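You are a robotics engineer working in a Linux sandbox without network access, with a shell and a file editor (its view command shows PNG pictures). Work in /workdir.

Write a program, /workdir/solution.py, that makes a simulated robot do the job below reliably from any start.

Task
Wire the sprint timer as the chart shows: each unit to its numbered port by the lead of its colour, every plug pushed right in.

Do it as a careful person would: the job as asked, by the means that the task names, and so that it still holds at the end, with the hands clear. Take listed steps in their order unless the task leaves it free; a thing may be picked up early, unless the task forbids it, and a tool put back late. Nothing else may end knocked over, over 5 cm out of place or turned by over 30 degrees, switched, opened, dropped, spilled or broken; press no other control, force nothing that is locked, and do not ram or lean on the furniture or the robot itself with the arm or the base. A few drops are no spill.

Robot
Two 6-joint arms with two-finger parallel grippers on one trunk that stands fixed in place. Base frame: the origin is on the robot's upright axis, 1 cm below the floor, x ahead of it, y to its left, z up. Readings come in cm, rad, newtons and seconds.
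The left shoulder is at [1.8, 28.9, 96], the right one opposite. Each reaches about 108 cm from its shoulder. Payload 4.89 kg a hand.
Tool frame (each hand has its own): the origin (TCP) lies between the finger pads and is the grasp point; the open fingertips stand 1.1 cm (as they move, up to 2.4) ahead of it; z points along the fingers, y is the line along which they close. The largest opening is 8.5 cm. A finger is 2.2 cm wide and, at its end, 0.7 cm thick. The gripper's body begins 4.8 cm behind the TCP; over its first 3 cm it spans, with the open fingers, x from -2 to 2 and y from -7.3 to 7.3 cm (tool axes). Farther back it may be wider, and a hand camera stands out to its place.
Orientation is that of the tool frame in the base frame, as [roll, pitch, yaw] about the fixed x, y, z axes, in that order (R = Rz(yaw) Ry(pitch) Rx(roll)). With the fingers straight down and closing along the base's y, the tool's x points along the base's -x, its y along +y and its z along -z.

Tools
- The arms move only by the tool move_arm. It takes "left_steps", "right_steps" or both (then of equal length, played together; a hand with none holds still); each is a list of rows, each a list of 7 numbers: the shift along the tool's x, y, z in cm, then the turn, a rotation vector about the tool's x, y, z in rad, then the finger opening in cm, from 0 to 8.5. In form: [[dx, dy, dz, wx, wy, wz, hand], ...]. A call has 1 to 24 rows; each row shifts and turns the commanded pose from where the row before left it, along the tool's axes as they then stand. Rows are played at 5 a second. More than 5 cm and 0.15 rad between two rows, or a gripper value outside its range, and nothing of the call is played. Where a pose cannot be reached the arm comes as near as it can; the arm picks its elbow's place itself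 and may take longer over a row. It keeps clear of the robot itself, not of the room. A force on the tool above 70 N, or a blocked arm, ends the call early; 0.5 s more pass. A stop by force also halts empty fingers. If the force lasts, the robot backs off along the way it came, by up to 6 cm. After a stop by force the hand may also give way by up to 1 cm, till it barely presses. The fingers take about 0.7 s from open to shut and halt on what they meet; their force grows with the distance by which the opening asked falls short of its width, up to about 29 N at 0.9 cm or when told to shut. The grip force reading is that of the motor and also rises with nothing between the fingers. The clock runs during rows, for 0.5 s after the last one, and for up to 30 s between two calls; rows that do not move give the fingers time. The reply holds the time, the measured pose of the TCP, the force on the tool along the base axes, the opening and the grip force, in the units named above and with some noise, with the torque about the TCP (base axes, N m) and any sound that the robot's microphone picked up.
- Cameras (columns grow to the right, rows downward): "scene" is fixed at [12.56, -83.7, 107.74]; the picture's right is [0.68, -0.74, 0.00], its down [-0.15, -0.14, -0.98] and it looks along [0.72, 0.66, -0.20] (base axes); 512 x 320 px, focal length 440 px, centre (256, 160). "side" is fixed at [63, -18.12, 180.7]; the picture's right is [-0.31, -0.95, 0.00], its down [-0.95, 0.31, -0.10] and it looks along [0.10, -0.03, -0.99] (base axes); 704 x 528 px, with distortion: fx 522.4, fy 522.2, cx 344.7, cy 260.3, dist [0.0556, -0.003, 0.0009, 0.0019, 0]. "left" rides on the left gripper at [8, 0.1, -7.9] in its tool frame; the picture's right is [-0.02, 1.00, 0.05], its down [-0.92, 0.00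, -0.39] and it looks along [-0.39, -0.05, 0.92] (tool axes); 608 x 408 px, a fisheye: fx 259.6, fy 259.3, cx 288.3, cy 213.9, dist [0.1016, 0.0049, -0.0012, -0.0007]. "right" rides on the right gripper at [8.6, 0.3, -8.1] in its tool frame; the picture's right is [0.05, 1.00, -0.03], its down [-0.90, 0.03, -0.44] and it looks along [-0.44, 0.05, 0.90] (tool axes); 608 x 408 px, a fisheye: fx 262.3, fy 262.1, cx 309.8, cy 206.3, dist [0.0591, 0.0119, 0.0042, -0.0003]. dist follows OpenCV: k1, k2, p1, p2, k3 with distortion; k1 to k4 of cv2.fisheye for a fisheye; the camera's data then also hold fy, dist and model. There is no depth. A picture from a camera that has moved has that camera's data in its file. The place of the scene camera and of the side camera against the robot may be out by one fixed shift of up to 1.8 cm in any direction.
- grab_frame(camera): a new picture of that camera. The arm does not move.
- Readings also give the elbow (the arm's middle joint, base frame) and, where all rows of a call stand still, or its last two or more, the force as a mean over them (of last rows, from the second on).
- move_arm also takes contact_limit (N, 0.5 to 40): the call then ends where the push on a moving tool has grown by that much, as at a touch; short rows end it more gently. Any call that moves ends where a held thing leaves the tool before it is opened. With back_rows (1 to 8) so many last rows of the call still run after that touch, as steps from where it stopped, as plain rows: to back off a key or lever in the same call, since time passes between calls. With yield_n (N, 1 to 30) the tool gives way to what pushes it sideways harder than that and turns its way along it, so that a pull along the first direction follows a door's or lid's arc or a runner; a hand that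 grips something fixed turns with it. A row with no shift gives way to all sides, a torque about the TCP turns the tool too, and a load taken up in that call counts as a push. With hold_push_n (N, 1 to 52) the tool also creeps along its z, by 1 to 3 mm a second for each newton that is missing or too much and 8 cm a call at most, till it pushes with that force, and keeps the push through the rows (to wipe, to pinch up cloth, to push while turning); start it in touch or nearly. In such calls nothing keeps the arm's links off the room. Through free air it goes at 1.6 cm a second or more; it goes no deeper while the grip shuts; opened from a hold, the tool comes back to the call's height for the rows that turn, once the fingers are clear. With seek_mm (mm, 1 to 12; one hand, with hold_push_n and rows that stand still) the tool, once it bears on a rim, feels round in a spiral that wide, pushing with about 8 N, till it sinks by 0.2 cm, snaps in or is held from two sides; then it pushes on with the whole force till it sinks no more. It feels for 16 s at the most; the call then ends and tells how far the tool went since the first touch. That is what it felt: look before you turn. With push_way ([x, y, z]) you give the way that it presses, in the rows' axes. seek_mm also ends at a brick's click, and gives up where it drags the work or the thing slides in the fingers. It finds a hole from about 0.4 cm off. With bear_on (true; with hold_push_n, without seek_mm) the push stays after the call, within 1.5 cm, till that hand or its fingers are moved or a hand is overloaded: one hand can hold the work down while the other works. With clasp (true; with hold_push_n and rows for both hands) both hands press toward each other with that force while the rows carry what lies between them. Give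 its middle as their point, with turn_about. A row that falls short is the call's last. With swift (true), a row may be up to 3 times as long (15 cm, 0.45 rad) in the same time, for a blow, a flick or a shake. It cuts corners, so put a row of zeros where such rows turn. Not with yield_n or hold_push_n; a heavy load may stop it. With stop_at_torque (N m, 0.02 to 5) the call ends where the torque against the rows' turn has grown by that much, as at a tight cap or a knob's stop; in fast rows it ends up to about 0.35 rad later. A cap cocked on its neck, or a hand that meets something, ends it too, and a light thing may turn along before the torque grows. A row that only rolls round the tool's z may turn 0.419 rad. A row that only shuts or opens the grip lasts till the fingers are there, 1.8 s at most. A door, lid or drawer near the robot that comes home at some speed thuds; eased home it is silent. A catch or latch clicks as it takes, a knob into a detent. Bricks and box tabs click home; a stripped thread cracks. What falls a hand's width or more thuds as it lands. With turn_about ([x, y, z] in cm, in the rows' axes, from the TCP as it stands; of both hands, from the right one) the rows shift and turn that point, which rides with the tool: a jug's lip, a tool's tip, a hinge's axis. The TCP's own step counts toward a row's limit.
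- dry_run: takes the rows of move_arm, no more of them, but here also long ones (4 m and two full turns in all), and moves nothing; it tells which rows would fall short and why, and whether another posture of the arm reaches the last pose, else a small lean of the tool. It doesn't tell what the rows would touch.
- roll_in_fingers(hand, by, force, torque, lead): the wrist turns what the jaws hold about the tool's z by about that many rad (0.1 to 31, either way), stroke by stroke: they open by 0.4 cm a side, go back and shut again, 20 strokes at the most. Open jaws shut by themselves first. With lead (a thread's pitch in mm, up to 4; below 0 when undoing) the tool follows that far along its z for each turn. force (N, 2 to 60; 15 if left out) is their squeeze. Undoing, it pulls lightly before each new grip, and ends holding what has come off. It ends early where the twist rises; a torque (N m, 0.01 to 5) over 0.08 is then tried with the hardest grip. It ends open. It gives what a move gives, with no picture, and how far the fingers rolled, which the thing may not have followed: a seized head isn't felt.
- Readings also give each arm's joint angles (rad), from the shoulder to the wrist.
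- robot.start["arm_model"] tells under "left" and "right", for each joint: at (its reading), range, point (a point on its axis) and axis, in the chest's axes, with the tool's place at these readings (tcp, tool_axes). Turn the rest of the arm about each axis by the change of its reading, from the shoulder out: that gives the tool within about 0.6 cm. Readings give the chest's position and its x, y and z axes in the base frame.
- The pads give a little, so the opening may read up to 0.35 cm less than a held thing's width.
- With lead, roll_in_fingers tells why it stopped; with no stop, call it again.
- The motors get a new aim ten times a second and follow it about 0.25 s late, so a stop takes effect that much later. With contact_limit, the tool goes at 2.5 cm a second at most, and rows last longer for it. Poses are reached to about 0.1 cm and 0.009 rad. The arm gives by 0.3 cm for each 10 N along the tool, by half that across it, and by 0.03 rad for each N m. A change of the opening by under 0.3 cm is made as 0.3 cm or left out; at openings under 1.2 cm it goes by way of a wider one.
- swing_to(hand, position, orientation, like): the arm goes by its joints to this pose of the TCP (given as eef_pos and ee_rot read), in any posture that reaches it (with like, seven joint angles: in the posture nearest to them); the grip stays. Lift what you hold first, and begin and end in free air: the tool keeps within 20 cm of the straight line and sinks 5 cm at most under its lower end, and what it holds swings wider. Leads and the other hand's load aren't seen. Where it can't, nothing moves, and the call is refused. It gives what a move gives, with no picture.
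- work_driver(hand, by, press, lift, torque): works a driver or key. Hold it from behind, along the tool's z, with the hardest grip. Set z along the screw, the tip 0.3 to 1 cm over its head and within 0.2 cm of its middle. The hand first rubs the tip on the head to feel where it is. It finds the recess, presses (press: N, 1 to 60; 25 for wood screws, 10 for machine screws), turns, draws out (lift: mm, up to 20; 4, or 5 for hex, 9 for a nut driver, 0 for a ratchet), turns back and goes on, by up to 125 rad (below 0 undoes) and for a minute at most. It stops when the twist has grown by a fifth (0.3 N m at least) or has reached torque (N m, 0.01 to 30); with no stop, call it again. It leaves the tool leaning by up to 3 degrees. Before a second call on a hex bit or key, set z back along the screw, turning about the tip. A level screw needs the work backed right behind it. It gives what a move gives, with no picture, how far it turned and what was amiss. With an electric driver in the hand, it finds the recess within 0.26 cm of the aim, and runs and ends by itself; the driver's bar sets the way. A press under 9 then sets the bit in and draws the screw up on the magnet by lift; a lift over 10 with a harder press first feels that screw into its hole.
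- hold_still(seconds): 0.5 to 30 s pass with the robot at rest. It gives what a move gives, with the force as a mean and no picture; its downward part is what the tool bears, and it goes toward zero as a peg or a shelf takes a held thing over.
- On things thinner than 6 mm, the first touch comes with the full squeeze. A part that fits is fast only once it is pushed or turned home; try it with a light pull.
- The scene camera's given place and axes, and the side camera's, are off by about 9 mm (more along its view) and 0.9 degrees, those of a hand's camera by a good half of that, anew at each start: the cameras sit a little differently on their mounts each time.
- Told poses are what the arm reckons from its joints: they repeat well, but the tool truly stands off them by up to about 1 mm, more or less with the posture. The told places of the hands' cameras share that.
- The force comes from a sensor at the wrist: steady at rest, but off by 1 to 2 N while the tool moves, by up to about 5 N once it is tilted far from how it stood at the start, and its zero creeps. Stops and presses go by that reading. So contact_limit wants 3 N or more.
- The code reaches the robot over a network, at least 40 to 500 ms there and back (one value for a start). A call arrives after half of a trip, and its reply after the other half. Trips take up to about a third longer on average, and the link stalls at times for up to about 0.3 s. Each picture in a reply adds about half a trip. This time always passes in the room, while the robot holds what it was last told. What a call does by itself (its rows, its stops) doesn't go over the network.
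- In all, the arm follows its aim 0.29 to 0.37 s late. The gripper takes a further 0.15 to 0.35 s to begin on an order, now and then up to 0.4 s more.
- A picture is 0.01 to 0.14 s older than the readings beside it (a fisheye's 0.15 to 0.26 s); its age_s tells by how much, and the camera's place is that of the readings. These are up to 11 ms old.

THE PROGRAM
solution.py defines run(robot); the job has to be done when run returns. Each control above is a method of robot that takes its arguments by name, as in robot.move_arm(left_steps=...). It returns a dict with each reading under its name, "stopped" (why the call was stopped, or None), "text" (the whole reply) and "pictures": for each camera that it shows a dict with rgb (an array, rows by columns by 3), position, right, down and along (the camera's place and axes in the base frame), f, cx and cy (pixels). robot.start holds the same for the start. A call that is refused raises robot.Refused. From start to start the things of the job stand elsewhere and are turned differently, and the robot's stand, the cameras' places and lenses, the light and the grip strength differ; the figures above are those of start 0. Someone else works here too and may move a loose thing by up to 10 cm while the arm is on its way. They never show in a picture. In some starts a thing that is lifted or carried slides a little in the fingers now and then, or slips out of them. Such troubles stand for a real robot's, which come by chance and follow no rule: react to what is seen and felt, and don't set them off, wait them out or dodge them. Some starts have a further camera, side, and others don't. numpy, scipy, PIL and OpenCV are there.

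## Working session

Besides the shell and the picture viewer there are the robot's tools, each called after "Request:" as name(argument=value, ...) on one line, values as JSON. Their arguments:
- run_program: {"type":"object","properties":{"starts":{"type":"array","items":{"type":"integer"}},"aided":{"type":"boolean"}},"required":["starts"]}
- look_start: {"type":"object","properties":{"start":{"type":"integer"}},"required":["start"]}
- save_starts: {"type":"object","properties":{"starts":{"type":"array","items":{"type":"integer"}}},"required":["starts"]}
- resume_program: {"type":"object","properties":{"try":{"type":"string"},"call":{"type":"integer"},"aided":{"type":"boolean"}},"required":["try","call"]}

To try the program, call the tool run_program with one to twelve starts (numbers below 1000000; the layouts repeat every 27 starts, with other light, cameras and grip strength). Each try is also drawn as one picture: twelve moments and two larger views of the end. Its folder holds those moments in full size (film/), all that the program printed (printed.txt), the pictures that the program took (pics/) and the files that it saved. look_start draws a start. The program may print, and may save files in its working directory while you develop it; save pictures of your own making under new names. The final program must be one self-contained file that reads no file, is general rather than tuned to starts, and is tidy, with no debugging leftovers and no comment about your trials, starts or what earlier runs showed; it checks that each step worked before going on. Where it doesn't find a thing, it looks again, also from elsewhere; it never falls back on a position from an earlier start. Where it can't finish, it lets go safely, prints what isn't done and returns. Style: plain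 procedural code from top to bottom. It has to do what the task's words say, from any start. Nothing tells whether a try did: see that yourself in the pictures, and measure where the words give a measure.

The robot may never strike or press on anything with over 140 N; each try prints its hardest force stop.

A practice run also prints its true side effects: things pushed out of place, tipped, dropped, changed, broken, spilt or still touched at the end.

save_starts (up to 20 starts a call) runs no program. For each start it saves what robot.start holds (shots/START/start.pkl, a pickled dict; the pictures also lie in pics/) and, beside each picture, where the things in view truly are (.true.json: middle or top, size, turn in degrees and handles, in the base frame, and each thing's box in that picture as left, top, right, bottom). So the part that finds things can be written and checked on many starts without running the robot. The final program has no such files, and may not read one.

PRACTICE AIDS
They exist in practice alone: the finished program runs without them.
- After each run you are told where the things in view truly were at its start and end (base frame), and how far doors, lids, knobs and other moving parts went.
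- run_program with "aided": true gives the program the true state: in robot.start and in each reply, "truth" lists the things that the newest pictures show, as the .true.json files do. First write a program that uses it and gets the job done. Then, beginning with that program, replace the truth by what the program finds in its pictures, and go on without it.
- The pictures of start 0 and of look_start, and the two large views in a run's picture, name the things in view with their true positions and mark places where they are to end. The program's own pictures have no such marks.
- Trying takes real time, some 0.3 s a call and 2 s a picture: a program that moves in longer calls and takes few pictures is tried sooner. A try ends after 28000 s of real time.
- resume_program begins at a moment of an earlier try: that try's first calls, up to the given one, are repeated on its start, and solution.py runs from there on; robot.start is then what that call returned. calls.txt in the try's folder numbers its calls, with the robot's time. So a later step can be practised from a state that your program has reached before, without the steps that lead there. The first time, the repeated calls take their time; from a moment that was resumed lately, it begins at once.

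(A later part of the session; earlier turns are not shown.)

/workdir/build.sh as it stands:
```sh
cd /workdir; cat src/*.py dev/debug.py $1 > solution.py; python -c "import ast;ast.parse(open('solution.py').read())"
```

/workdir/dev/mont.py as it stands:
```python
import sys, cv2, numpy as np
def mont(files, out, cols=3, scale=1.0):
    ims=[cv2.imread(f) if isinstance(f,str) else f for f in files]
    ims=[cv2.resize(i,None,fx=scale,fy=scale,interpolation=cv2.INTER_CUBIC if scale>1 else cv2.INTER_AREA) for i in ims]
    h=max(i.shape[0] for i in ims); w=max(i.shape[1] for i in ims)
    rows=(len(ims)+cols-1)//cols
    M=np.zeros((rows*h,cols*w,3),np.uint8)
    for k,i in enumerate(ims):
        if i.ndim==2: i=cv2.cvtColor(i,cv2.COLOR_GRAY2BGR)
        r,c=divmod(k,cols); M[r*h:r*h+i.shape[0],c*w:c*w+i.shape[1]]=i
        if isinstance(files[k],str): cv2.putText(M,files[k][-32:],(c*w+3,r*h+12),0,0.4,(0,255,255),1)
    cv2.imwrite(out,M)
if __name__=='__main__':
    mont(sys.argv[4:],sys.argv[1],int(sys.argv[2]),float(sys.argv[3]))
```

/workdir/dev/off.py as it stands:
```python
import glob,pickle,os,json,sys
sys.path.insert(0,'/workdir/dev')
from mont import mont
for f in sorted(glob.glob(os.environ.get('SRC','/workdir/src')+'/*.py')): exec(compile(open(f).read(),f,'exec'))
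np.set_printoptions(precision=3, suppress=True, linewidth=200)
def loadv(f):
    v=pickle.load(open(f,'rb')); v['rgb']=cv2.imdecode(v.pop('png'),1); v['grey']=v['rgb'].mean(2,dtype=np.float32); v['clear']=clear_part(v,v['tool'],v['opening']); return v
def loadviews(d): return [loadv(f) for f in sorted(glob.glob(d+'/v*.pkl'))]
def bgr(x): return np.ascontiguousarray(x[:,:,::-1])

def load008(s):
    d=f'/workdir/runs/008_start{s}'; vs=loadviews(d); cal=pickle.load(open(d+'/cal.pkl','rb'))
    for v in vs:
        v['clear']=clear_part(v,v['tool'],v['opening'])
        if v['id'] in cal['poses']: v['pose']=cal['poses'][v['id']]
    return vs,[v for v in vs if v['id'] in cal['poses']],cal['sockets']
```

```bash
cd /workdir/runs/016_start103 && awk '{print $1,$2,$4}' calls.txt | sed -n '884,1135p' | awk '{printf "%s:%s:%s ", $1,$2,substr($3,1,1)}'; cd pics; python /workdir/dev/mont.py /tmp/m.png 3 1.0 1107_left.png 1113_left.png 1159_left.png 1162_left.png 1165_left.png 1168_left.png 1186_left.png 1203_left.png
```

```text
884:1805.5:h 885:1805.6:g 886:1811.4:m 887:1814.5:m 888:1815.6:h 889:1815.7:g 890:1819.9:m 891:1822.6:m 892:1823.7:h 893:1823.8:g 894:1825.0:h 895:1825.1:g 896:1834.2:m 897:1836.0:m 898:1837.1:h 899:1837.2:g 900:1840.4:m 901:1841.4:m 902:1843.7:m 903:1845.2:m 904:1847.6:m 905:1851.4:m 906:1853.3:m 907:1855.4:m 908:1857.3:m 909:1861.4:m 910:1863.0:m 911:1864.1:m 912:1868.6:m 913:1870.9:m 914:1873.7:m 915:1874.8:h 916:1874.9:g 917:1876.0:h 918:1876.2:g 919:1885.3:m 920:1887.1:m 921:1888.2:h 922:1888.3:g 923:1891.8:m 924:1894.1:m 925:1895.5:m 926:1897.8:m 927:1902.7:m 928:1904.6:m 929:1909.7:m 930:1913.5:m 931:1915.1:m 932:1916.2:m 933:1920.7:m 934:1923.4:m 935:1927.0:m 936:1928.2:h 937:1928.2:g 938:1929.4:h 939:1929.5:g 940:1940.5:m 941:1942.8:m 942:1943.9:h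 943:1944.0:g 944:1948.0:m 945:1950.3:m 946:1951.7:m 947:1953.2:m 948:1954.3:m 949:1959.0:m 950:1962.2:m 951:1965.8:m 952:1966.9:h 953:1967.0:g 954:1968.2:h 955:1968.3:g 956:1979.7:m 957:1981.8:m 958:1982.9:h 959:1983.0:g 960:1987.0:m 961:1989.3:m 962:1990.7:m 963:1992.2:m 964:1993.4:m 965:1998.1:m 966:2000.6:m 967:2004.2:m 968:2005.3:h 969:2005.5:g 970:2006.7:h 971:2006.8:g 972:2017.0:m 973:2019.2:m 974:2020.3:h 975:2020.4:g 976:2023.8:m 977:2026.2:m 978:2027.5:m 979:2029.0:m 980:2030.4:m 981:2035.1:m 982:2038.2:m 983:2041.9:m 984:2043.0:h 985:2043.1:g 986:2044.2:h 987:2044.3:g 988:2055.0:m 989:2058.0:m 990:2059.1:h 991:2059.2:g 992:2062.7:m 993:2063.7:m 994:2066.0:m 995:2067.6:m 996:2069.9:m 997:2071.4:m 998:2072.9:m 999:2075.1:m 1000:2076.5:m 1001:2080.3:m 1002:2084.3:m 1003:2087.0:m 1004:2088.1:h 1005:2088.2:g 1006:2089.4:h 1007:2089.5:g 1008:2094.1:m 1009:2095.6:m 1010:2096.7:h 1011:2096.8:g 1012:2098.0:h 1013:2098.1:g 1014:2102.5:m 1015:2104.2:m 1016:2105.3:h 1017:2105.4:g 1018:2106.6:h 1019:2106.7:g 1020:2116.8:m 1021:2119.2:m 1022:2120.3:h 1023:2120.4:g 1024:2125.4:m 1025:2126.3:m 1026:2128.7:m 1027:2130.2:m 1028:2131.4:m 1029:2136.0:m 1030:2136.9:m 1031:2138.3:m 1032:2139.4:m 1033:2142.3:m 1034:2144.7:m 1035:2147.3:m 1036:2150.0:m 1037:2152.9:m 1038:2154.0:h 1039:2154.1:g 1040:2155.3:h 1041:2155.4:g 1042:2164.1:m 1043:2166.8:m 1044:2167.9:h 1045:2168.0:g 1046:2170.8:m 1047:2171.7:m 1048:2174.1:m 1049:2175.4:m 1050:2177.7:m 1051:2184.0:m 1052:2185.9:m 1053:2187.8:m 1054:2189.7:m 1055:2195.1:m 1056:2196.4:m 1057:2197.6:m 1058:2201.9:m 1059:2204.6:m 1060:2207.1:m 1061:2208.2:h 1062:2208.3:g 1063:2212.4:m 1064:2215.0:m 1065:2216.1:h 1066:2216.2:g 1067:2220.6:m 1068:2222.5:m 1069:2223.6:h 1070:2223.7:g 1071:2228.2:m 1072:2229.7:m 1073:2230.8:h 1074:2230.9:g 1075:2235.0:m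 1076:2236.3:m 1077:2237.4:h 1078:2237.5:g 1079:2241.9:m 1080:2244.1:m 1081:2245.2:h 1082:2245.3:g 1083:2249.8:m 1084:2251.1:m 1085:2252.2:h 1086:2252.3:g 1087:2256.6:m 1088:2265.6:m 1089:2266.7:h 1090:2266.8:g 1091:2268.8:m 1092:2269.9:h 1093:2270.0:g 1094:2272.0:m 1095:2273.1:h 1096:2273.2:g 1097:2275.3:m 1098:2276.4:h 1099:2276.5:g 1100:2278.5:m 1101:2279.5:m 1102:2281.8:m 1103:2283.2:m 1104:2284.1:m 1105:2285.3:m 1106:2286.4:m 1107:2287.5:m 1108:2288.7:m 1109:2289.8:m 1110:2291.0:m 1111:2291.9:m 1112:2293.7:m 1113:2295.0:m 1114:2298.4:m 1115:2300.6:m 1116:2301.7:h 1117:2301.8:g 1118:2303.9:m 1119:2306.2:m 1120:2307.5:m 1121:2308.5:m 1122:2309.6:m 1123:2310.8:m 1124:2311.9:m 1125:2313.0:m 1126:2314.2:m 1127:2315.3:m 1128:2316.3:m 1129:2318.0:m 1130:2319.2:m 1131:2322.6:m 1132:2324.9:m 1133:2326.0:h 1134:2326.1:g 1135:2329.0:m 
```

View /tmp/m.png

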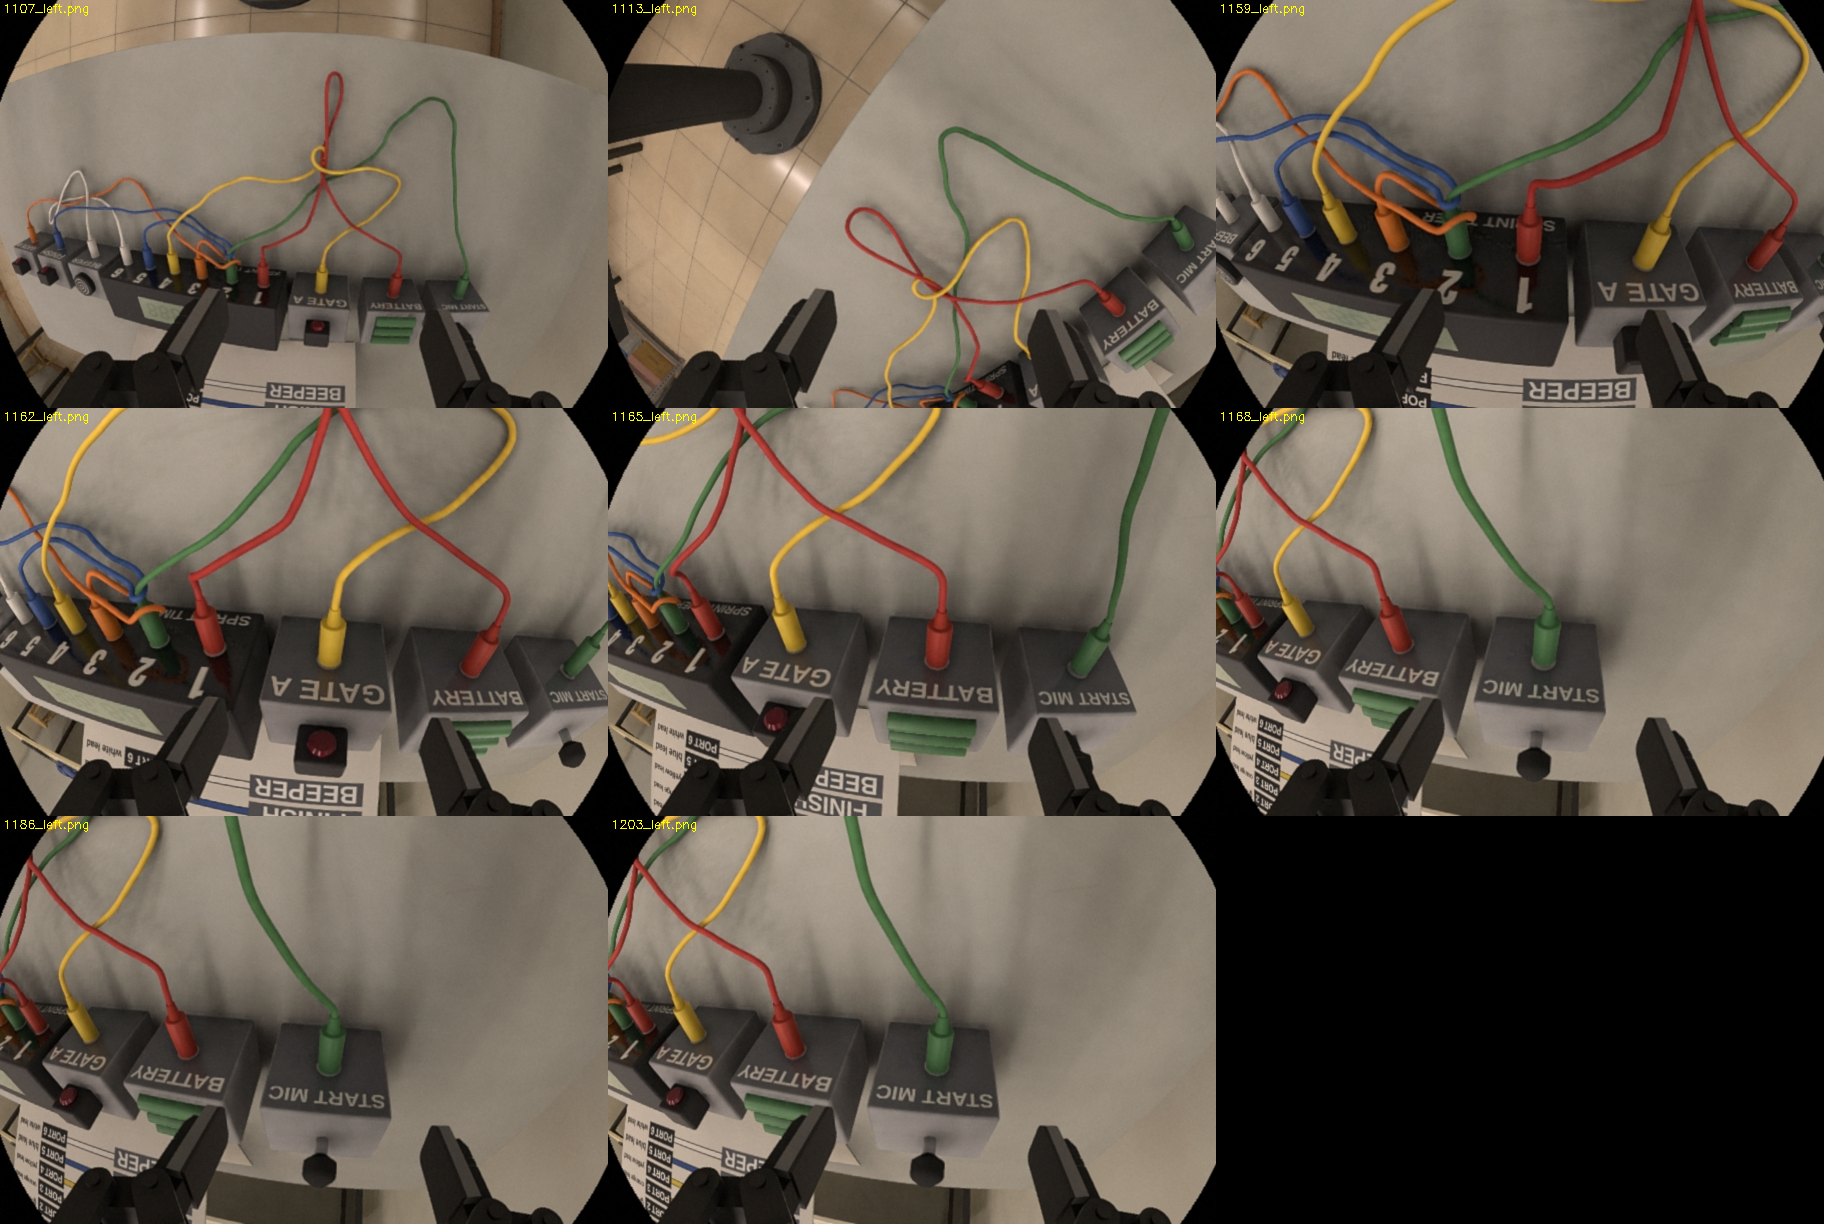

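```bash
cd /workdir/runs/016_start103 && awk '{print $1,$2,$4}' calls.txt | sed -n '452,504p' | awk '{printf "%s:%s:%s ", $1,$2,substr($3,1,1)}'; echo;  awk '{print $1,$2,$4}' calls.txt | sed -n '760,884p' | awk '{printf "%s:%s:%s ", $1,$2,substr($3,1,1)}'; cd pics; python /workdir/dev/mont.py /tmp/m.png 3 1.0 464_right.png 479_right.png 483_right.png 490_right.png 493_right.png 508_right.png 522_right.png 528_right.png 725_left.png
```

```text
452:888.1:m 453:889.5:m 454:892.8:m 455:894.9:m 456:896.0:h 457:896.1:g 458:898.1:m 459:900.5:m 460:901.8:m 461:902.8:m 462:903.9:m 463:905.0:m 464:906.0:m 465:907.3:m 466:908.5:m 467:911.9:m 468:914.0:m 469:915.1:h 470:915.2:g 471:917.5:m 472:920.2:m 473:921.3:h 474:921.4:g 475:922.6:h 476:922.7:g 477:927.9:m 478:931.7:m 479:932.8:h 480:932.9:g 481:935.9:m 482:938.3:m 483:939.6:m 484:952.1:m 485:953.2:h 486:953.3:g 487:956.5:m 488:957.6:h 489:957.7:g 490:959.6:m 491:960.6:m 492:963.9:m 493:966.3:m 494:967.4:m 495:968.5:m 496:969.5:m 497:970.8:m 498:972.2:m 499:975.5:m 500:978.1:m 501:980.8:m 502:981.9:h 503:982.0:g 504:983.2:h 
760:1516.5:m 761:1517.7:m 762:1522.1:m 763:1525.5:m 764:1528.2:m 765:1529.3:h 766:1529.4:g 767:1530.6:h 768:1530.7:g 769:1540.3:m 770:1543.5:m 771:1544.6:h 772:1544.7:g 773:1548.3:m 774:1550.7:m 775:1552.2:m 776:1554.6:m 777:1564.3:m 778:1566.2:m 779:1574.3:m 780:1578.1:m 781:1579.5:m 782:1580.6:m 783:1585.1:m 784:1588.4:m 785:1591.2:m 786:1592.3:h 787:1592.4:g 788:1593.5:h 789:1593.7:g 790:1602.4:m 791:1604.4:m 792:1605.5:h 793:1605.6:g 794:1609.0:m 795:1611.3:m 796:1612.6:m 797:1615.0:m 798:1616.3:m 799:1617.3:m 800:1618.6:m 801:1619.5:m 802:1621.5:m 803:1622.9:m 804:1624.0:m 805:1628.3:m 806:1631.3:m 807:1634.0:m 808:1635.1:h 809:1635.2:g 810:1636.4:h 811:1636.5:g 812:1641.9:m 813:1644.8:m 814:1646.0:h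 815:1646.0:g 816:1651.4:m 817:1653.3:m 818:1654.2:m 819:1655.5:m 820:1656.5:m 821:1657.6:m 822:1661.3:m 823:1664.6:m 824:1667.4:m 825:1668.5:h 826:1668.6:g 827:1669.7:h 828:1669.8:g 829:1678.0:m 830:1680.0:m 831:1681.1:h 832:1681.2:g 833:1685.3:m 834:1686.2:m 835:1688.6:m 836:1689.9:m 837:1691.5:m 838:1692.6:m 839:1697.3:m 840:1700.6:m 841:1703.4:m 842:1704.5:h 843:1704.6:g 844:1705.8:h 845:1705.8:g 846:1713.6:m 847:1716.5:m 848:1717.6:h 849:1717.7:g 850:1721.1:m 851:1722.0:m 852:1724.4:m 853:1725.7:m 854:1728.1:m 855:1738.2:m 856:1740.1:m 857:1749.3:m 858:1751.2:m 859:1755.0:m 860:1756.5:m 861:1757.7:m 862:1762.2:m 863:1765.3:m 864:1768.1:m 865:1769.2:h 866:1769.3:g 867:1770.5:h 868:1770.5:g 869:1776.3:m 870:1780.4:m 871:1781.5:h 872:1781.6:g 873:1787.4:m 874:1789.2:m 875:1790.1:m 876:1791.4:m 877:1792.3:m 878:1793.5:m 879:1797.0:m 880:1800.4:m 881:1803.2:m 882:1804.2:h 883:1804.4:g 884:1805.5:h 
```

View /tmp/m.png

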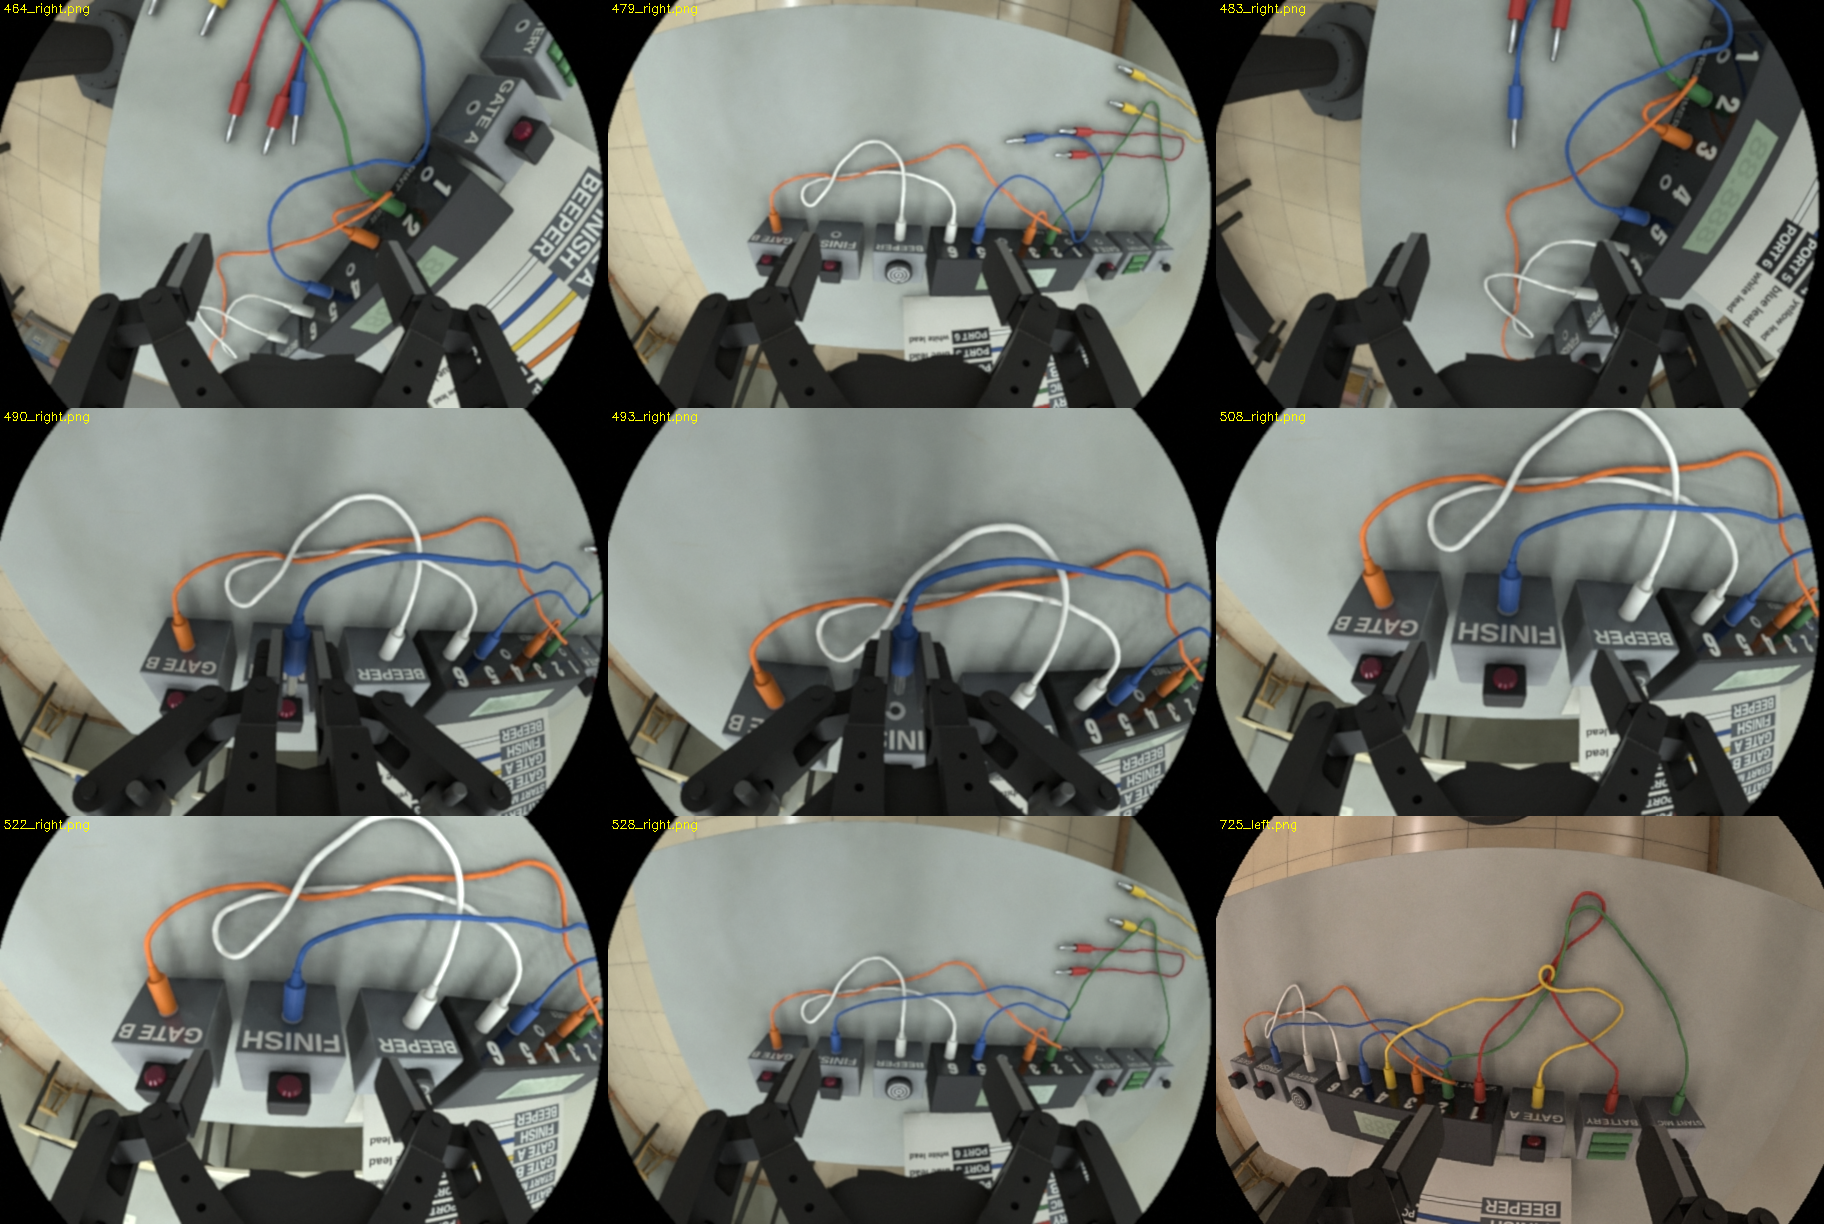

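```bash
cd /workdir/runs/016_start103 && awk '{print $1,$2,$4}' calls.txt | sed -n '62,290p' | awk '{printf "%s:%s:%s ", $1,$2,substr($3,1,1)}'; cd pics; python /workdir/dev/mont.py /tmp/m.png 3 1.0 119_right.png 122_right.png 179_right.png 188_right.png 191_right.png 210_right.png 229_right.png 246_right.png 249_right.png
```

```text
62:98.3:m 63:99.2:m 64:101.6:m 65:103.1:m 66:119.0:m 67:120.1:h 68:120.2:g 69:123.3:m 70:124.4:h 71:124.5:g 72:126.5:m 73:129.8:m 74:132.1:m 75:133.3:m 76:134.4:m 77:135.4:m 78:136.7:m 79:138.1:m 80:141.4:m 81:144.6:m 82:147.3:m 83:148.4:h 84:148.5:g 85:149.7:h 86:149.8:g 87:154.2:m 88:157.6:m 89:158.7:h 90:158.8:g 91:161.7:m 92:164.0:m 93:165.4:m 94:175.3:m 95:176.4:h 96:176.6:g 97:179.7:m 98:180.8:h 99:180.9:g 100:182.8:m 101:183.8:m 102:187.1:m 103:189.5:m 104:190.6:m 105:191.7:m 106:192.7:m 107:194.0:m 108:195.4:m 109:198.7:m 110:201.8:m 111:204.6:m 112:205.7:h 113:205.8:g 114:207.0:h 115:207.1:g 116:211.9:m 117:215.2:m 118:216.3:h 119:216.4:g 120:219.2:m 121:220.2:m 122:222.5:m 123:223.9:m 124:249.3:m 125:250.4:h 126:250.5:g 127:253.6:m 128:254.7:h 129:254.8:g 130:256.8:m 131:260.2:m 132:262.5:m 133:263.6:m 134:264.8:m 135:265.9:m 136:266.9:m 137:268.4:m 138:269.7:m 139:273.1:m 140:276.4:m 141:279.2:m 142:280.3:h 143:280.4:g 144:281.6:h 145:281.7:g 146:286.1:m 147:288.3:m 148:289.4:h 149:289.5:g 150:292.3:m 151:294.7:m 152:296.0:m 153:298.5:m 154:308.5:m 155:309.6:h 156:309.7:g 157:312.8:m 158:313.9:h 159:314.0:g 160:316.0:m 161:318.5:m 162:326.3:m 163:327.4:m 164:328.6:m 165:329.7:m 166:330.8:m 167:332.0:m 168:333.1:m 169:334.3:m 170:335.2:m 171:337.0:m 172:338.1:m 173:341.4:m 174:343.8:m 175:344.9:h 176:344.9:g 177:347.1:m 178:349.4:m 179:351.0:m 180:352.1:m 181:353.3:m 182:354.4:m 183:355.6:m 184:356.7:m 185:357.8:m 186:359.0:m 187:360.1:m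 188:361.1:m 189:362.8:m 190:364.2:m 191:367.6:m 192:370.1:m 193:371.2:h 194:371.4:g 195:373.4:m 196:375.7:m 197:377.3:m 198:378.6:m 199:379.7:m 200:380.9:m 201:382.0:m 202:383.1:m 203:384.3:m 204:385.2:m 205:387.0:m 206:388.1:m 207:391.6:m 208:393.9:m 209:395.0:h 210:395.1:g 211:396.9:m 212:398.0:h 213:398.1:g 214:400.9:m 215:403.7:m 216:404.8:h 217:404.9:g 218:406.1:h 219:406.1:g 220:410.7:m 221:413.6:m 222:414.8:h 223:414.9:g 224:418.1:m 225:420.9:m 226:421.9:h 227:422.1:g 228:423.2:h 229:423.3:g 230:427.9:m 231:430.6:m 232:431.7:h 233:431.8:g 234:435.1:m 235:437.9:m 236:439.1:h 237:439.2:g 238:440.4:h 239:440.5:g 240:445.8:m 241:448.3:m 242:449.4:h 243:449.5:g 244:453.1:m 245:454.0:m 246:456.4:m 247:457.9:m 248:459.1:m 249:460.3:m 250:461.3:m 251:464.1:m 252:465.2:m 253:469.6:m 254:472.9:m 255:475.7:m 256:476.8:h 257:476.9:g 258:478.1:h 259:478.2:g 260:483.7:m 261:486.0:m 262:487.1:h 263:487.2:g 264:490.7:m 265:491.6:m 266:493.9:m 267:495.3:m 268:497.6:m 269:499.0:m 270:500.0:m 271:501.3:m 272:502.2:m 273:504.4:m 274:506.0:m 275:507.1:m 276:511.6:m 277:514.7:m 278:517.5:m 279:518.6:h 280:518.7:g 281:519.9:h 282:520.0:g 283:525.3:m 284:528.8:m 285:529.9:h 286:530.0:g 287:533.5:m 288:534.5:m 289:536.8:m 290:538.3:m 
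```

View /tmp/m.png

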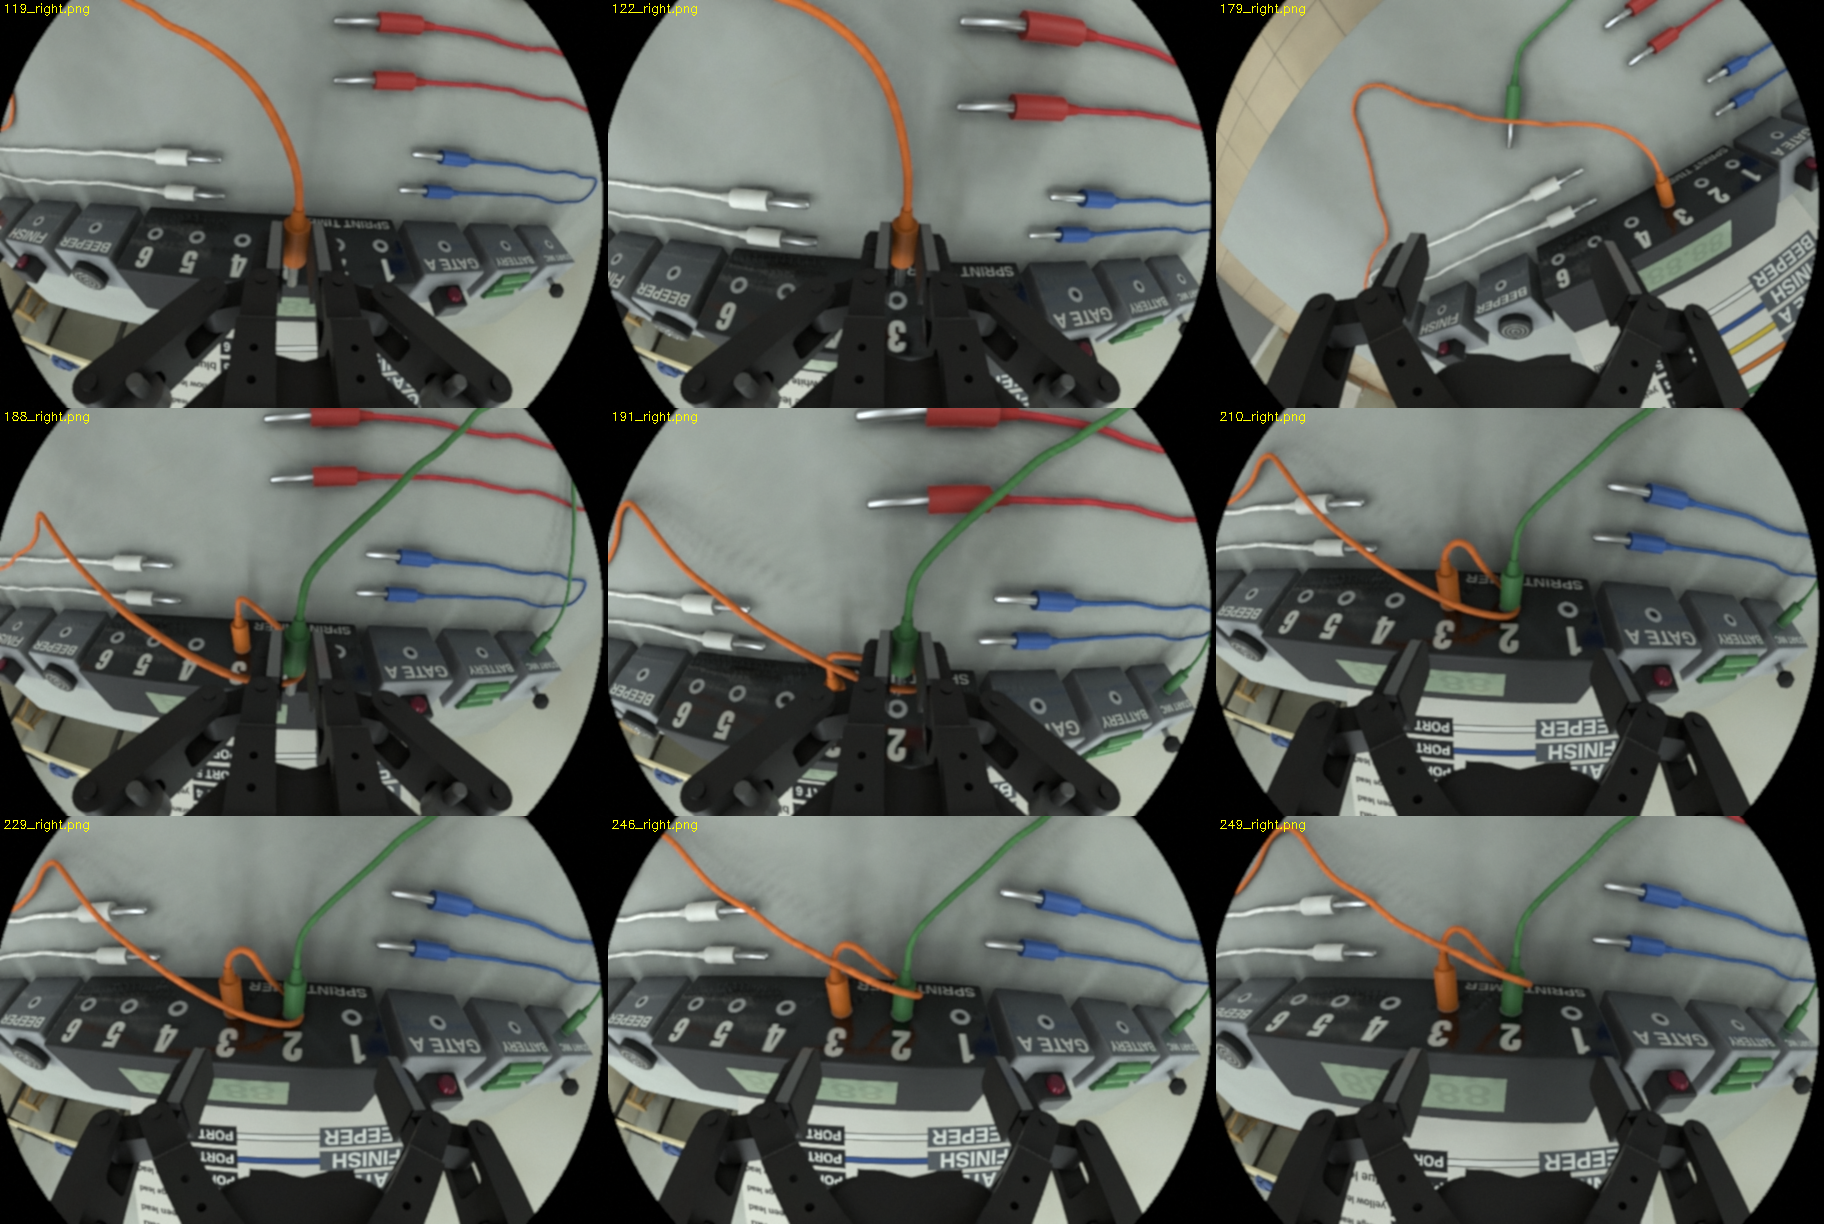

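```bash
cd /workdir && cp -r src old/src016 && sh build.sh && wc -l solution.py
```

```text
1467 solution.py
```

Request:
run_program(starts=[103,114])

```text
start 103: the program ran to its end; ended at 1419 s after 682 calls; force stops 0; side effects: none; picture: runs/017_start103/film.png
truly, at the start (base frame, cm): green lead middle [57.0, -32.4, 74.0]; green plug middle [56.1, -15.8, 74.3], turned -17.0 degrees; green plug middle [59.6, -14.6, 74.3], turned 0.0 degrees; red lead middle [70.3, 18.3, 73.9]; red plug middle [67.5, 1.1, 74.3], turned 178.0 degrees; red plug middle [71.5, 0.9, 74.3], turned 178.0 degrees; yellow lead middle [64.8, 27.4, 73.9]; yellow plug middle [59.5, 10.9, 74.3], turned 169.0 degrees; yellow plug middle [63.4, 10.1, 74.3], turned 169.0 degrees; white lead middle [74.7, -32.9, 73.9]; white plug middle [76.3, -15.5, 74.3], turned -12.0 degrees; white plug middle [80.3, -16.4, 74.3], turned -12.0 degrees; blue lead middle [83.1, 24.6, 73.9]; blue plug middle [78.4, 7.8, 74.3], turned 171.0 degrees; blue plug middle [82.4, 7.1, 74.3], turned 171.0 degrees; orange lead middle [61.9, -31.3, 73.9]
truly, at the end (base frame, cm): green lead middle [79.1, 6.4, 76.4]; green plug middle [90.0, 27.8, 77.6], turned -99.0 degrees; green plug middle [84.8, -2.6, 77.6], turned 79.0 degrees; red lead middle [77.5, 4.6, 76.6]; red plug middle [85.5, 1.7, 77.6], turned -100.0 degrees; red plug middle [88.4, 18.5, 77.6], turned -99.0 degrees; yellow lead middle [77.3, 1.7, 76.3]; yellow plug middle [86.7, 9.1, 77.6], turned -99.0 degrees; yellow plug middle [83.2, -11.2, 77.6], turned -100.0 degrees; white lead middle [66.3, -25.3, 74.8]; white plug middle [81.8, -19.9, 77.6], turned -100.0 degrees; white plug middle [80.5, -27.3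, 77.6], turned -100.0 degrees; blue lead middle [76.0, -14.1, 77.2]; blue plug middle [82.5, -15.6, 77.6], turned -101.0 degrees; blue plug middle [78.8, -36.6, 77.6], turned -101.0 degrees; orange lead middle [67.4, -27.1, 75.0]
All plugs are home.

start 114: the program ran to its end; ended at 1147 s after 592 calls; force stops 0; side effects: none; picture: runs/017_start114/film.png
truly, at the start (base frame, cm): green lead middle [60.2, -6.6, 74.1]; green plug middle [57.0, 10.9, 74.5], turned 5.0 degrees; green plug middle [60.3, 10.3, 74.5], turned 1.0 degrees; red lead middle [57.0, 52.6, 74.1]; red plug middle [58.6, 35.2, 74.5], turned -168.0 degrees; red plug middle [62.6, 36.1, 74.5], turned -168.0 degrees; yellow lead middle [48.1, 48.5, 74.1]; yellow plug middle [49.5, 31.2, 74.5], turned -169.0 degrees; yellow plug middle [53.4, 32.0, 74.5], turned -169.0 degrees; white lead middle [79.2, 8.0, 74.1]; white plug middle [72.8, 23.2, 74.5], turned 32.0 degrees; white plug middle [76.2, 25.4, 74.5], turned 32.0 degrees; blue lead middle [65.1, 52.4, 74.1]; blue plug middle [67.8, 35.2, 74.5], turned -165.0 degrees; blue plug middle [71.7, 36.2, 74.5], turned -165.0 degrees; orange lead middle [64.2, 0.4, 74.1]
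truly, at the end (base frame, cm): green lead middle [61.4, 42.9, 75.3]; green plug middle [69.4, 65.3, 77.8], turned -75.0 degrees; green plug middle [77.2, 35.3, 77.8], turned -75.0 degrees; red lead middle [61.4, 48.6, 75.3]; red plug middle [76.2, 39.6, 77.8], turned -76.0 degrees; red plug middle [71.9, 56.1, 77.8], turned -75.0 degrees; yellow lead middle [61.0, 35.5, 75.3]; yellow plug middle [79.4, 26.8, 77.8], turned -76.0 degrees; yellow plug middle [74.2, 46.9, 77.8], turned -76.0 degrees; white lead middle [80.1, 9.1, 74.1]; white plug middle [77.2, 25.4, 74.5], turned 23.0 degrees; white plug middle [78.4, 26.5, 74.5], turned 23.0 degrees; blue lead middle [72.3, 16.0, 75.5]; blue plug middle [80.5, 22.6, 77.8], turned -75.0 degrees; blue plug middle [85.9, 1.9, 77.8], turned -76.0 degrees; orange lead middle [71.6, 11.3, 75.2]
Not done: the white lead at its unit; the white lead at its port
```

```bash
cd /workdir/dev && python lg.py 017 | cut -c1-330
```

```text
== 017_start103
  ok v18:orange(-14,-7,78)>0 v23:orange(-18,-8,81)>6 v28:green(-27,-7,117)>11 v33:green(-27,5,174)>7 
v38 white(-3,-8,90)s0.97>2 r shift c15 o-0.3 (0,0,-27) NO:take NO:grip(lost) w0.00
v41 white(-3,-8,90)s0.95>2 r shift c19 o2.9 (8,-15,-22) w0.65 LAY (-13,-6,135)
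  ok v44:white(-7,-8,90)>3 
v49 white(-12,-5,60)s0.85>2 r shift c31 o0.1 (0,0,0) d-4 w1.39 NO:draw_out LAY (-17,2,90) NO:drag
v52 white(-14,-2,87)s0.80>2 r shift c12 o2.9 (0,0,0) d5 w0.59 LAY (-17,5,98)
v55 white(-17,2,99)s0.95>2 r FIRM c0 o-0.3 (0,12,0) w1.39 FIT -0.06,-0.02,1,s0.66 FIT -0.06,0.00,0,s0.65 SNAP-13
  ok v60:blue(-9,17,-90)>4 
v65 blue(-5,19,-99)s1.05>1 r shift c12 o-0.3 (0,0,15) d-4 w1.39 LAY (-15,-5,-110) NO:drag
v68 blue(-9,3,-129)s0.89>1 r FIRM c-12 o-0.3 (0,12,8) d-4
v71 blue(-9,3,-129)s0.90>1 r shift c2 o-3.0 (0,0,8) d-4
v74 blue none CORD blue(-7,6,61) r shift c14 o0.0 (0,12,-8) CORD blue(-6,9,-84) r shift c17 o0.0 (0,28,15) d-4 NO:take w0.00
v77 blue none CORD blue(-6,10,-79) l shift c14 o0.0 (0,0,15) d-4 CORD blue(-6,10,-79) l shift c19 o0.0 (0,0,15) d-4 w0.27
  ok v80:yellow(-28,17,-93)>9 
v85 yellow(-24,17,-90)s1.06>5 r shift c14 o-3.0 (0,0,0) d-4 w0.68 LAY (-21,3,-84)
  ok v88:yellow(-21,0,-84)>5 
v93 red none CORD red(-18,30,82) l shift c22 o0.0 (0,0,0) CORD red(-17,33,82) l shift c13 o0.0 (0,0,0) d-4 w0.15
v96 red(-20,25,-69)s0.61>10 l FIRM c-10 o-0.3 (0,12,0) d-4
v99 red(-19,18,-72)s0.81>10 l shift c13 o4.3 (0,0,0) d5 w0.65 LAY (-6,24,-5)
v102 red(-16,18,-81)s1.05>10 l FIRM c0 o-0.3 (0,12,0) d-4 w1.39 FIT 0.00,-0.00,0,s0.71 FIT 0.00,0.00,0,s0.71 SNAP-9
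v107 red(-8,23,-30)s1.05>8 l shift c27 o0.1 (0,0,0) d-4 w1.39 LAY (-7,12,-61)
  ok v110:red(-7,12,-60)>8 
v115 blue(-9,18,-54)s0.96>1 r FIRM c6 o0.1 (0,12,0) w1.36 FIT 0.00,-0.00,-2,s0.73 SNAP-18 g-0.11s0.8 
END [] {'red': 4, 'orange': 0, 'yellow': 1, 'green': 0, 'blue': 5, 'white': 4} 1416.0 cpu 94
== 017_start114
  ok v18:orange(-14,-7,72)>0 v23:orange(-18,-6,75)>6 v28:green(-26,-13,78)>11 
v33 green(-14,-11,0)s0.97>7 l shift c20 o-3.0 (0,0,0) d-4 w0.62 LAY (-16,-6,38)
v36 green(-13,-7,21)s0.94>7 l shift c12 o2.9 (0,0,0) d5 w0.59 LAY (-12,3,57)
v39 green(-12,-4,39)s0.95>7 l FIRM c-18 o-0.3 (0,12,0) d-4
v39 blue(-6,10,-90)s1.03>4 l FIRM c2 o-0.3 (0,12,15) EARLY NO:take w1.40 LAY (-12,4,-113)
  ok v42:green(-12,-4,39)>7 
v47 white(-2,-3,99)s0.84 none
v50 white(-3,-4,102)s0.81>2 l shift c17 o3.6 (0,0,-22) d5 w0.00
v53 white none CORD None
v55 blue(-10,10,-72)s0.92>4 l shift c15 o0.1 (0,0,0) w1.36 LAY (-18,2,-110) NO:drag
v58 blue(-19,-0,-123)s1.00>1 l FIRM c0 o-0.3 (0,12,0) w1.40 FIT 0.02,0.05,-6,s0.84 NO:enter NO:enter(seek0.76) SNAP-19
v63 blue(-15,5,-102)s0.89>4 l shift c12 o2.9 (0,0,0) d5 w0.59 LAY (-15,-7,-96)
  ok v66:blue(-16,-4,-84)>4 v71:yellow(-24,11,-93)>9 v76:yellow(-28,11,-93)>5 
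v81 red(-13,12,-81)s0.99>10 l shift c12 o2.9 (0,0,0) w0.59 LAY (-8,9,-60)
  ok v84:red(-16,12,-90)>8 v89:red(-8,8,-90)>10 
v94 white(-2,-14,72)s0.57>3 l shift c-32 o-3.0 (0,12,-22) d-4
v97 white(-2,-14,72)s0.56>3 l shift c-32 o-3.0 (0,12,-22) d-4
v100 white(-1,-10,75)s0.55>3 l shift c-19 o-3.0 (-14,28,-22)
v103 white none CORD None
v105 white none CORD None
v107 white none CORD None
v109 white none CORD None
v111 white none CORD None
v113 white none CORD None 
END ['the white lead at its unit', 'the white lead at its port'] {'red': 1, 'orange': 0, 'yellow': 0, 'green': 2, 'blue': 3, 'white': 26} 1144.5 cpu 84
```

```bash
cd /workdir/dev && cat ov.py sv.py t8.py
```

```text
# overview sequence of a run as ortho maps: ov.py run [cols] [scale] [from] [to]
from off import *
d='/workdir/runs/'+sys.argv[1]; cols=int(sys.argv[2]) if len(sys.argv)>2 else 4; sc=float(sys.argv[3]) if len(sys.argv)>3 else 0.4
a=int(sys.argv[4]) if len(sys.argv)>4 else 0; b=int(sys.argv[5]) if len(sys.argv)>5 else 999
def ortho(l,r):
    pts=grid(np.array([5,55,0.73]),-0.1*Y,-0.1*X,1100,440); out=[]
    for v in (l,r): out.append(np.clip(sample(v,'rgb',pts)/table_colour(v)*130,0,255).astype(np.uint8))
    im=bgr(np.hstack([out[0][:,:550],out[1][:,550:]])); cv2.putText(im,f"v{l['id']}",(5,430),0,1.4,(0,255,255),3); return im
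vs=[v for v in loadviews(d) if v['by']=='overview' and a<=v['id']<=b]
mont([ortho(l,r) for l,r in zip(vs[::2],vs[1::2])],'/tmp/a.png',cols,sc)
from off import *
d=sys.argv[1]; 
if d=='last': d=sorted(glob.glob('/workdir/runs/*'))[-1]
elif not d.startswith('/'): d='/workdir/runs/'+d
cols=int(sys.argv[2]); sc=float(sys.argv[3]); ids=[int(a) for a in sys.argv[4:]]
ims=[]
for i in ids:
    v=loadv(f'{d}/v{i:03d}.pkl'); im=bgr(v['rgb'][::-1,::-1]); cv2.putText(im,f"{i} {v['hand']} t={v['clock']}",(5,400),0,0.6,(0,255,255),2); ims.append(im)
mont(ims,'/tmp/a.png',cols,sc)
# offline check of the planning on saved overviews
from off import *
import time
class R: pass
def jobof(run,vid):
    d='/workdir/runs/'+run; l,r=loadv(f'{d}/v{vid:03d}.pkl'),loadv(f'{d}/v{vid+1:03d}.pkl'); s=int(run.split('start')[1])
    rb=R(); rb.start=pickle.load(open(f'../shots/{s if os.path.exists(f"../shots/{s}") else s%27}/start.pkl','rb')); job=begin(rb)
    job.update({k:v for k,v in l['job'].items() if not (k=='setbacks' and isinstance(v,list))})
    return job,scan(job,[l,r],np.array([0.0,62.0,BARREL_RADIUS]),1240,400)
W={'red':[10,8],'green':[11,7],'orange':[0,6],'yellow':[9,5],'blue':[1,4],'white':[2,3]}
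def pl(p): return f"{p['colour']}({p['place'][0]:.0f},{p['place'][1]:.0f},{p['heading']/DEG:.0f})s{p.get('score',0):.2f}"
def pt(plan): return plan and f"{pl(plan['thing'])}>{plan['index']} {plan['hand'][0]} {plan['firm']} c{plan['cost']:.0f} o{plan['offset']} {plan['angles']} d{plan['draw']:.0f}"
if __name__=='__main__':
  for run,vid in (('009_start2',17),('009_start9',17),('009_start16',17),('009_start23',17),('009_start2',37),('009_start2',94)):
    t=time.time(); job,table=jobof(run,vid); print(run,vid,' '.join(pl(p) for p in table['plugs']))
    cs=[c for c in W if not set(W[c])<=set(job['plugged'])]; order=[]; rest=list(cs)
    while rest: c=next_lead(job,table,W,rest); order.append(c); rest.remove(c)
    for c in order:
        plan=choose_plug(job,table,c,W[c]); print('  ',c,pt(plan),len(cord_spots(table,c)),round(time.time()-t,1))
        if plan and not plan['firm']: p=free_place(job,table,plan,held_plug(plan['pose'],plan['thing']['place'])); print('     lay',p[:3,3],hand_angles(p)/DEG)
        if not plan: a=job['sockets'][W[c][1]]; print('     cord',pt(best_cord_grip(job,table,c,None,lambda place: place[0]-0.5*np.linalg.norm(place-a))))
```

```bash
cd /workdir/dev && python ov.py 017_start114 3 0.5 0 56 && cp /tmp/a.png /tmp/b.png && python sv.py 017_start114 3 0.9 48 51 53 95 101 113
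```

```text
(no output)
```

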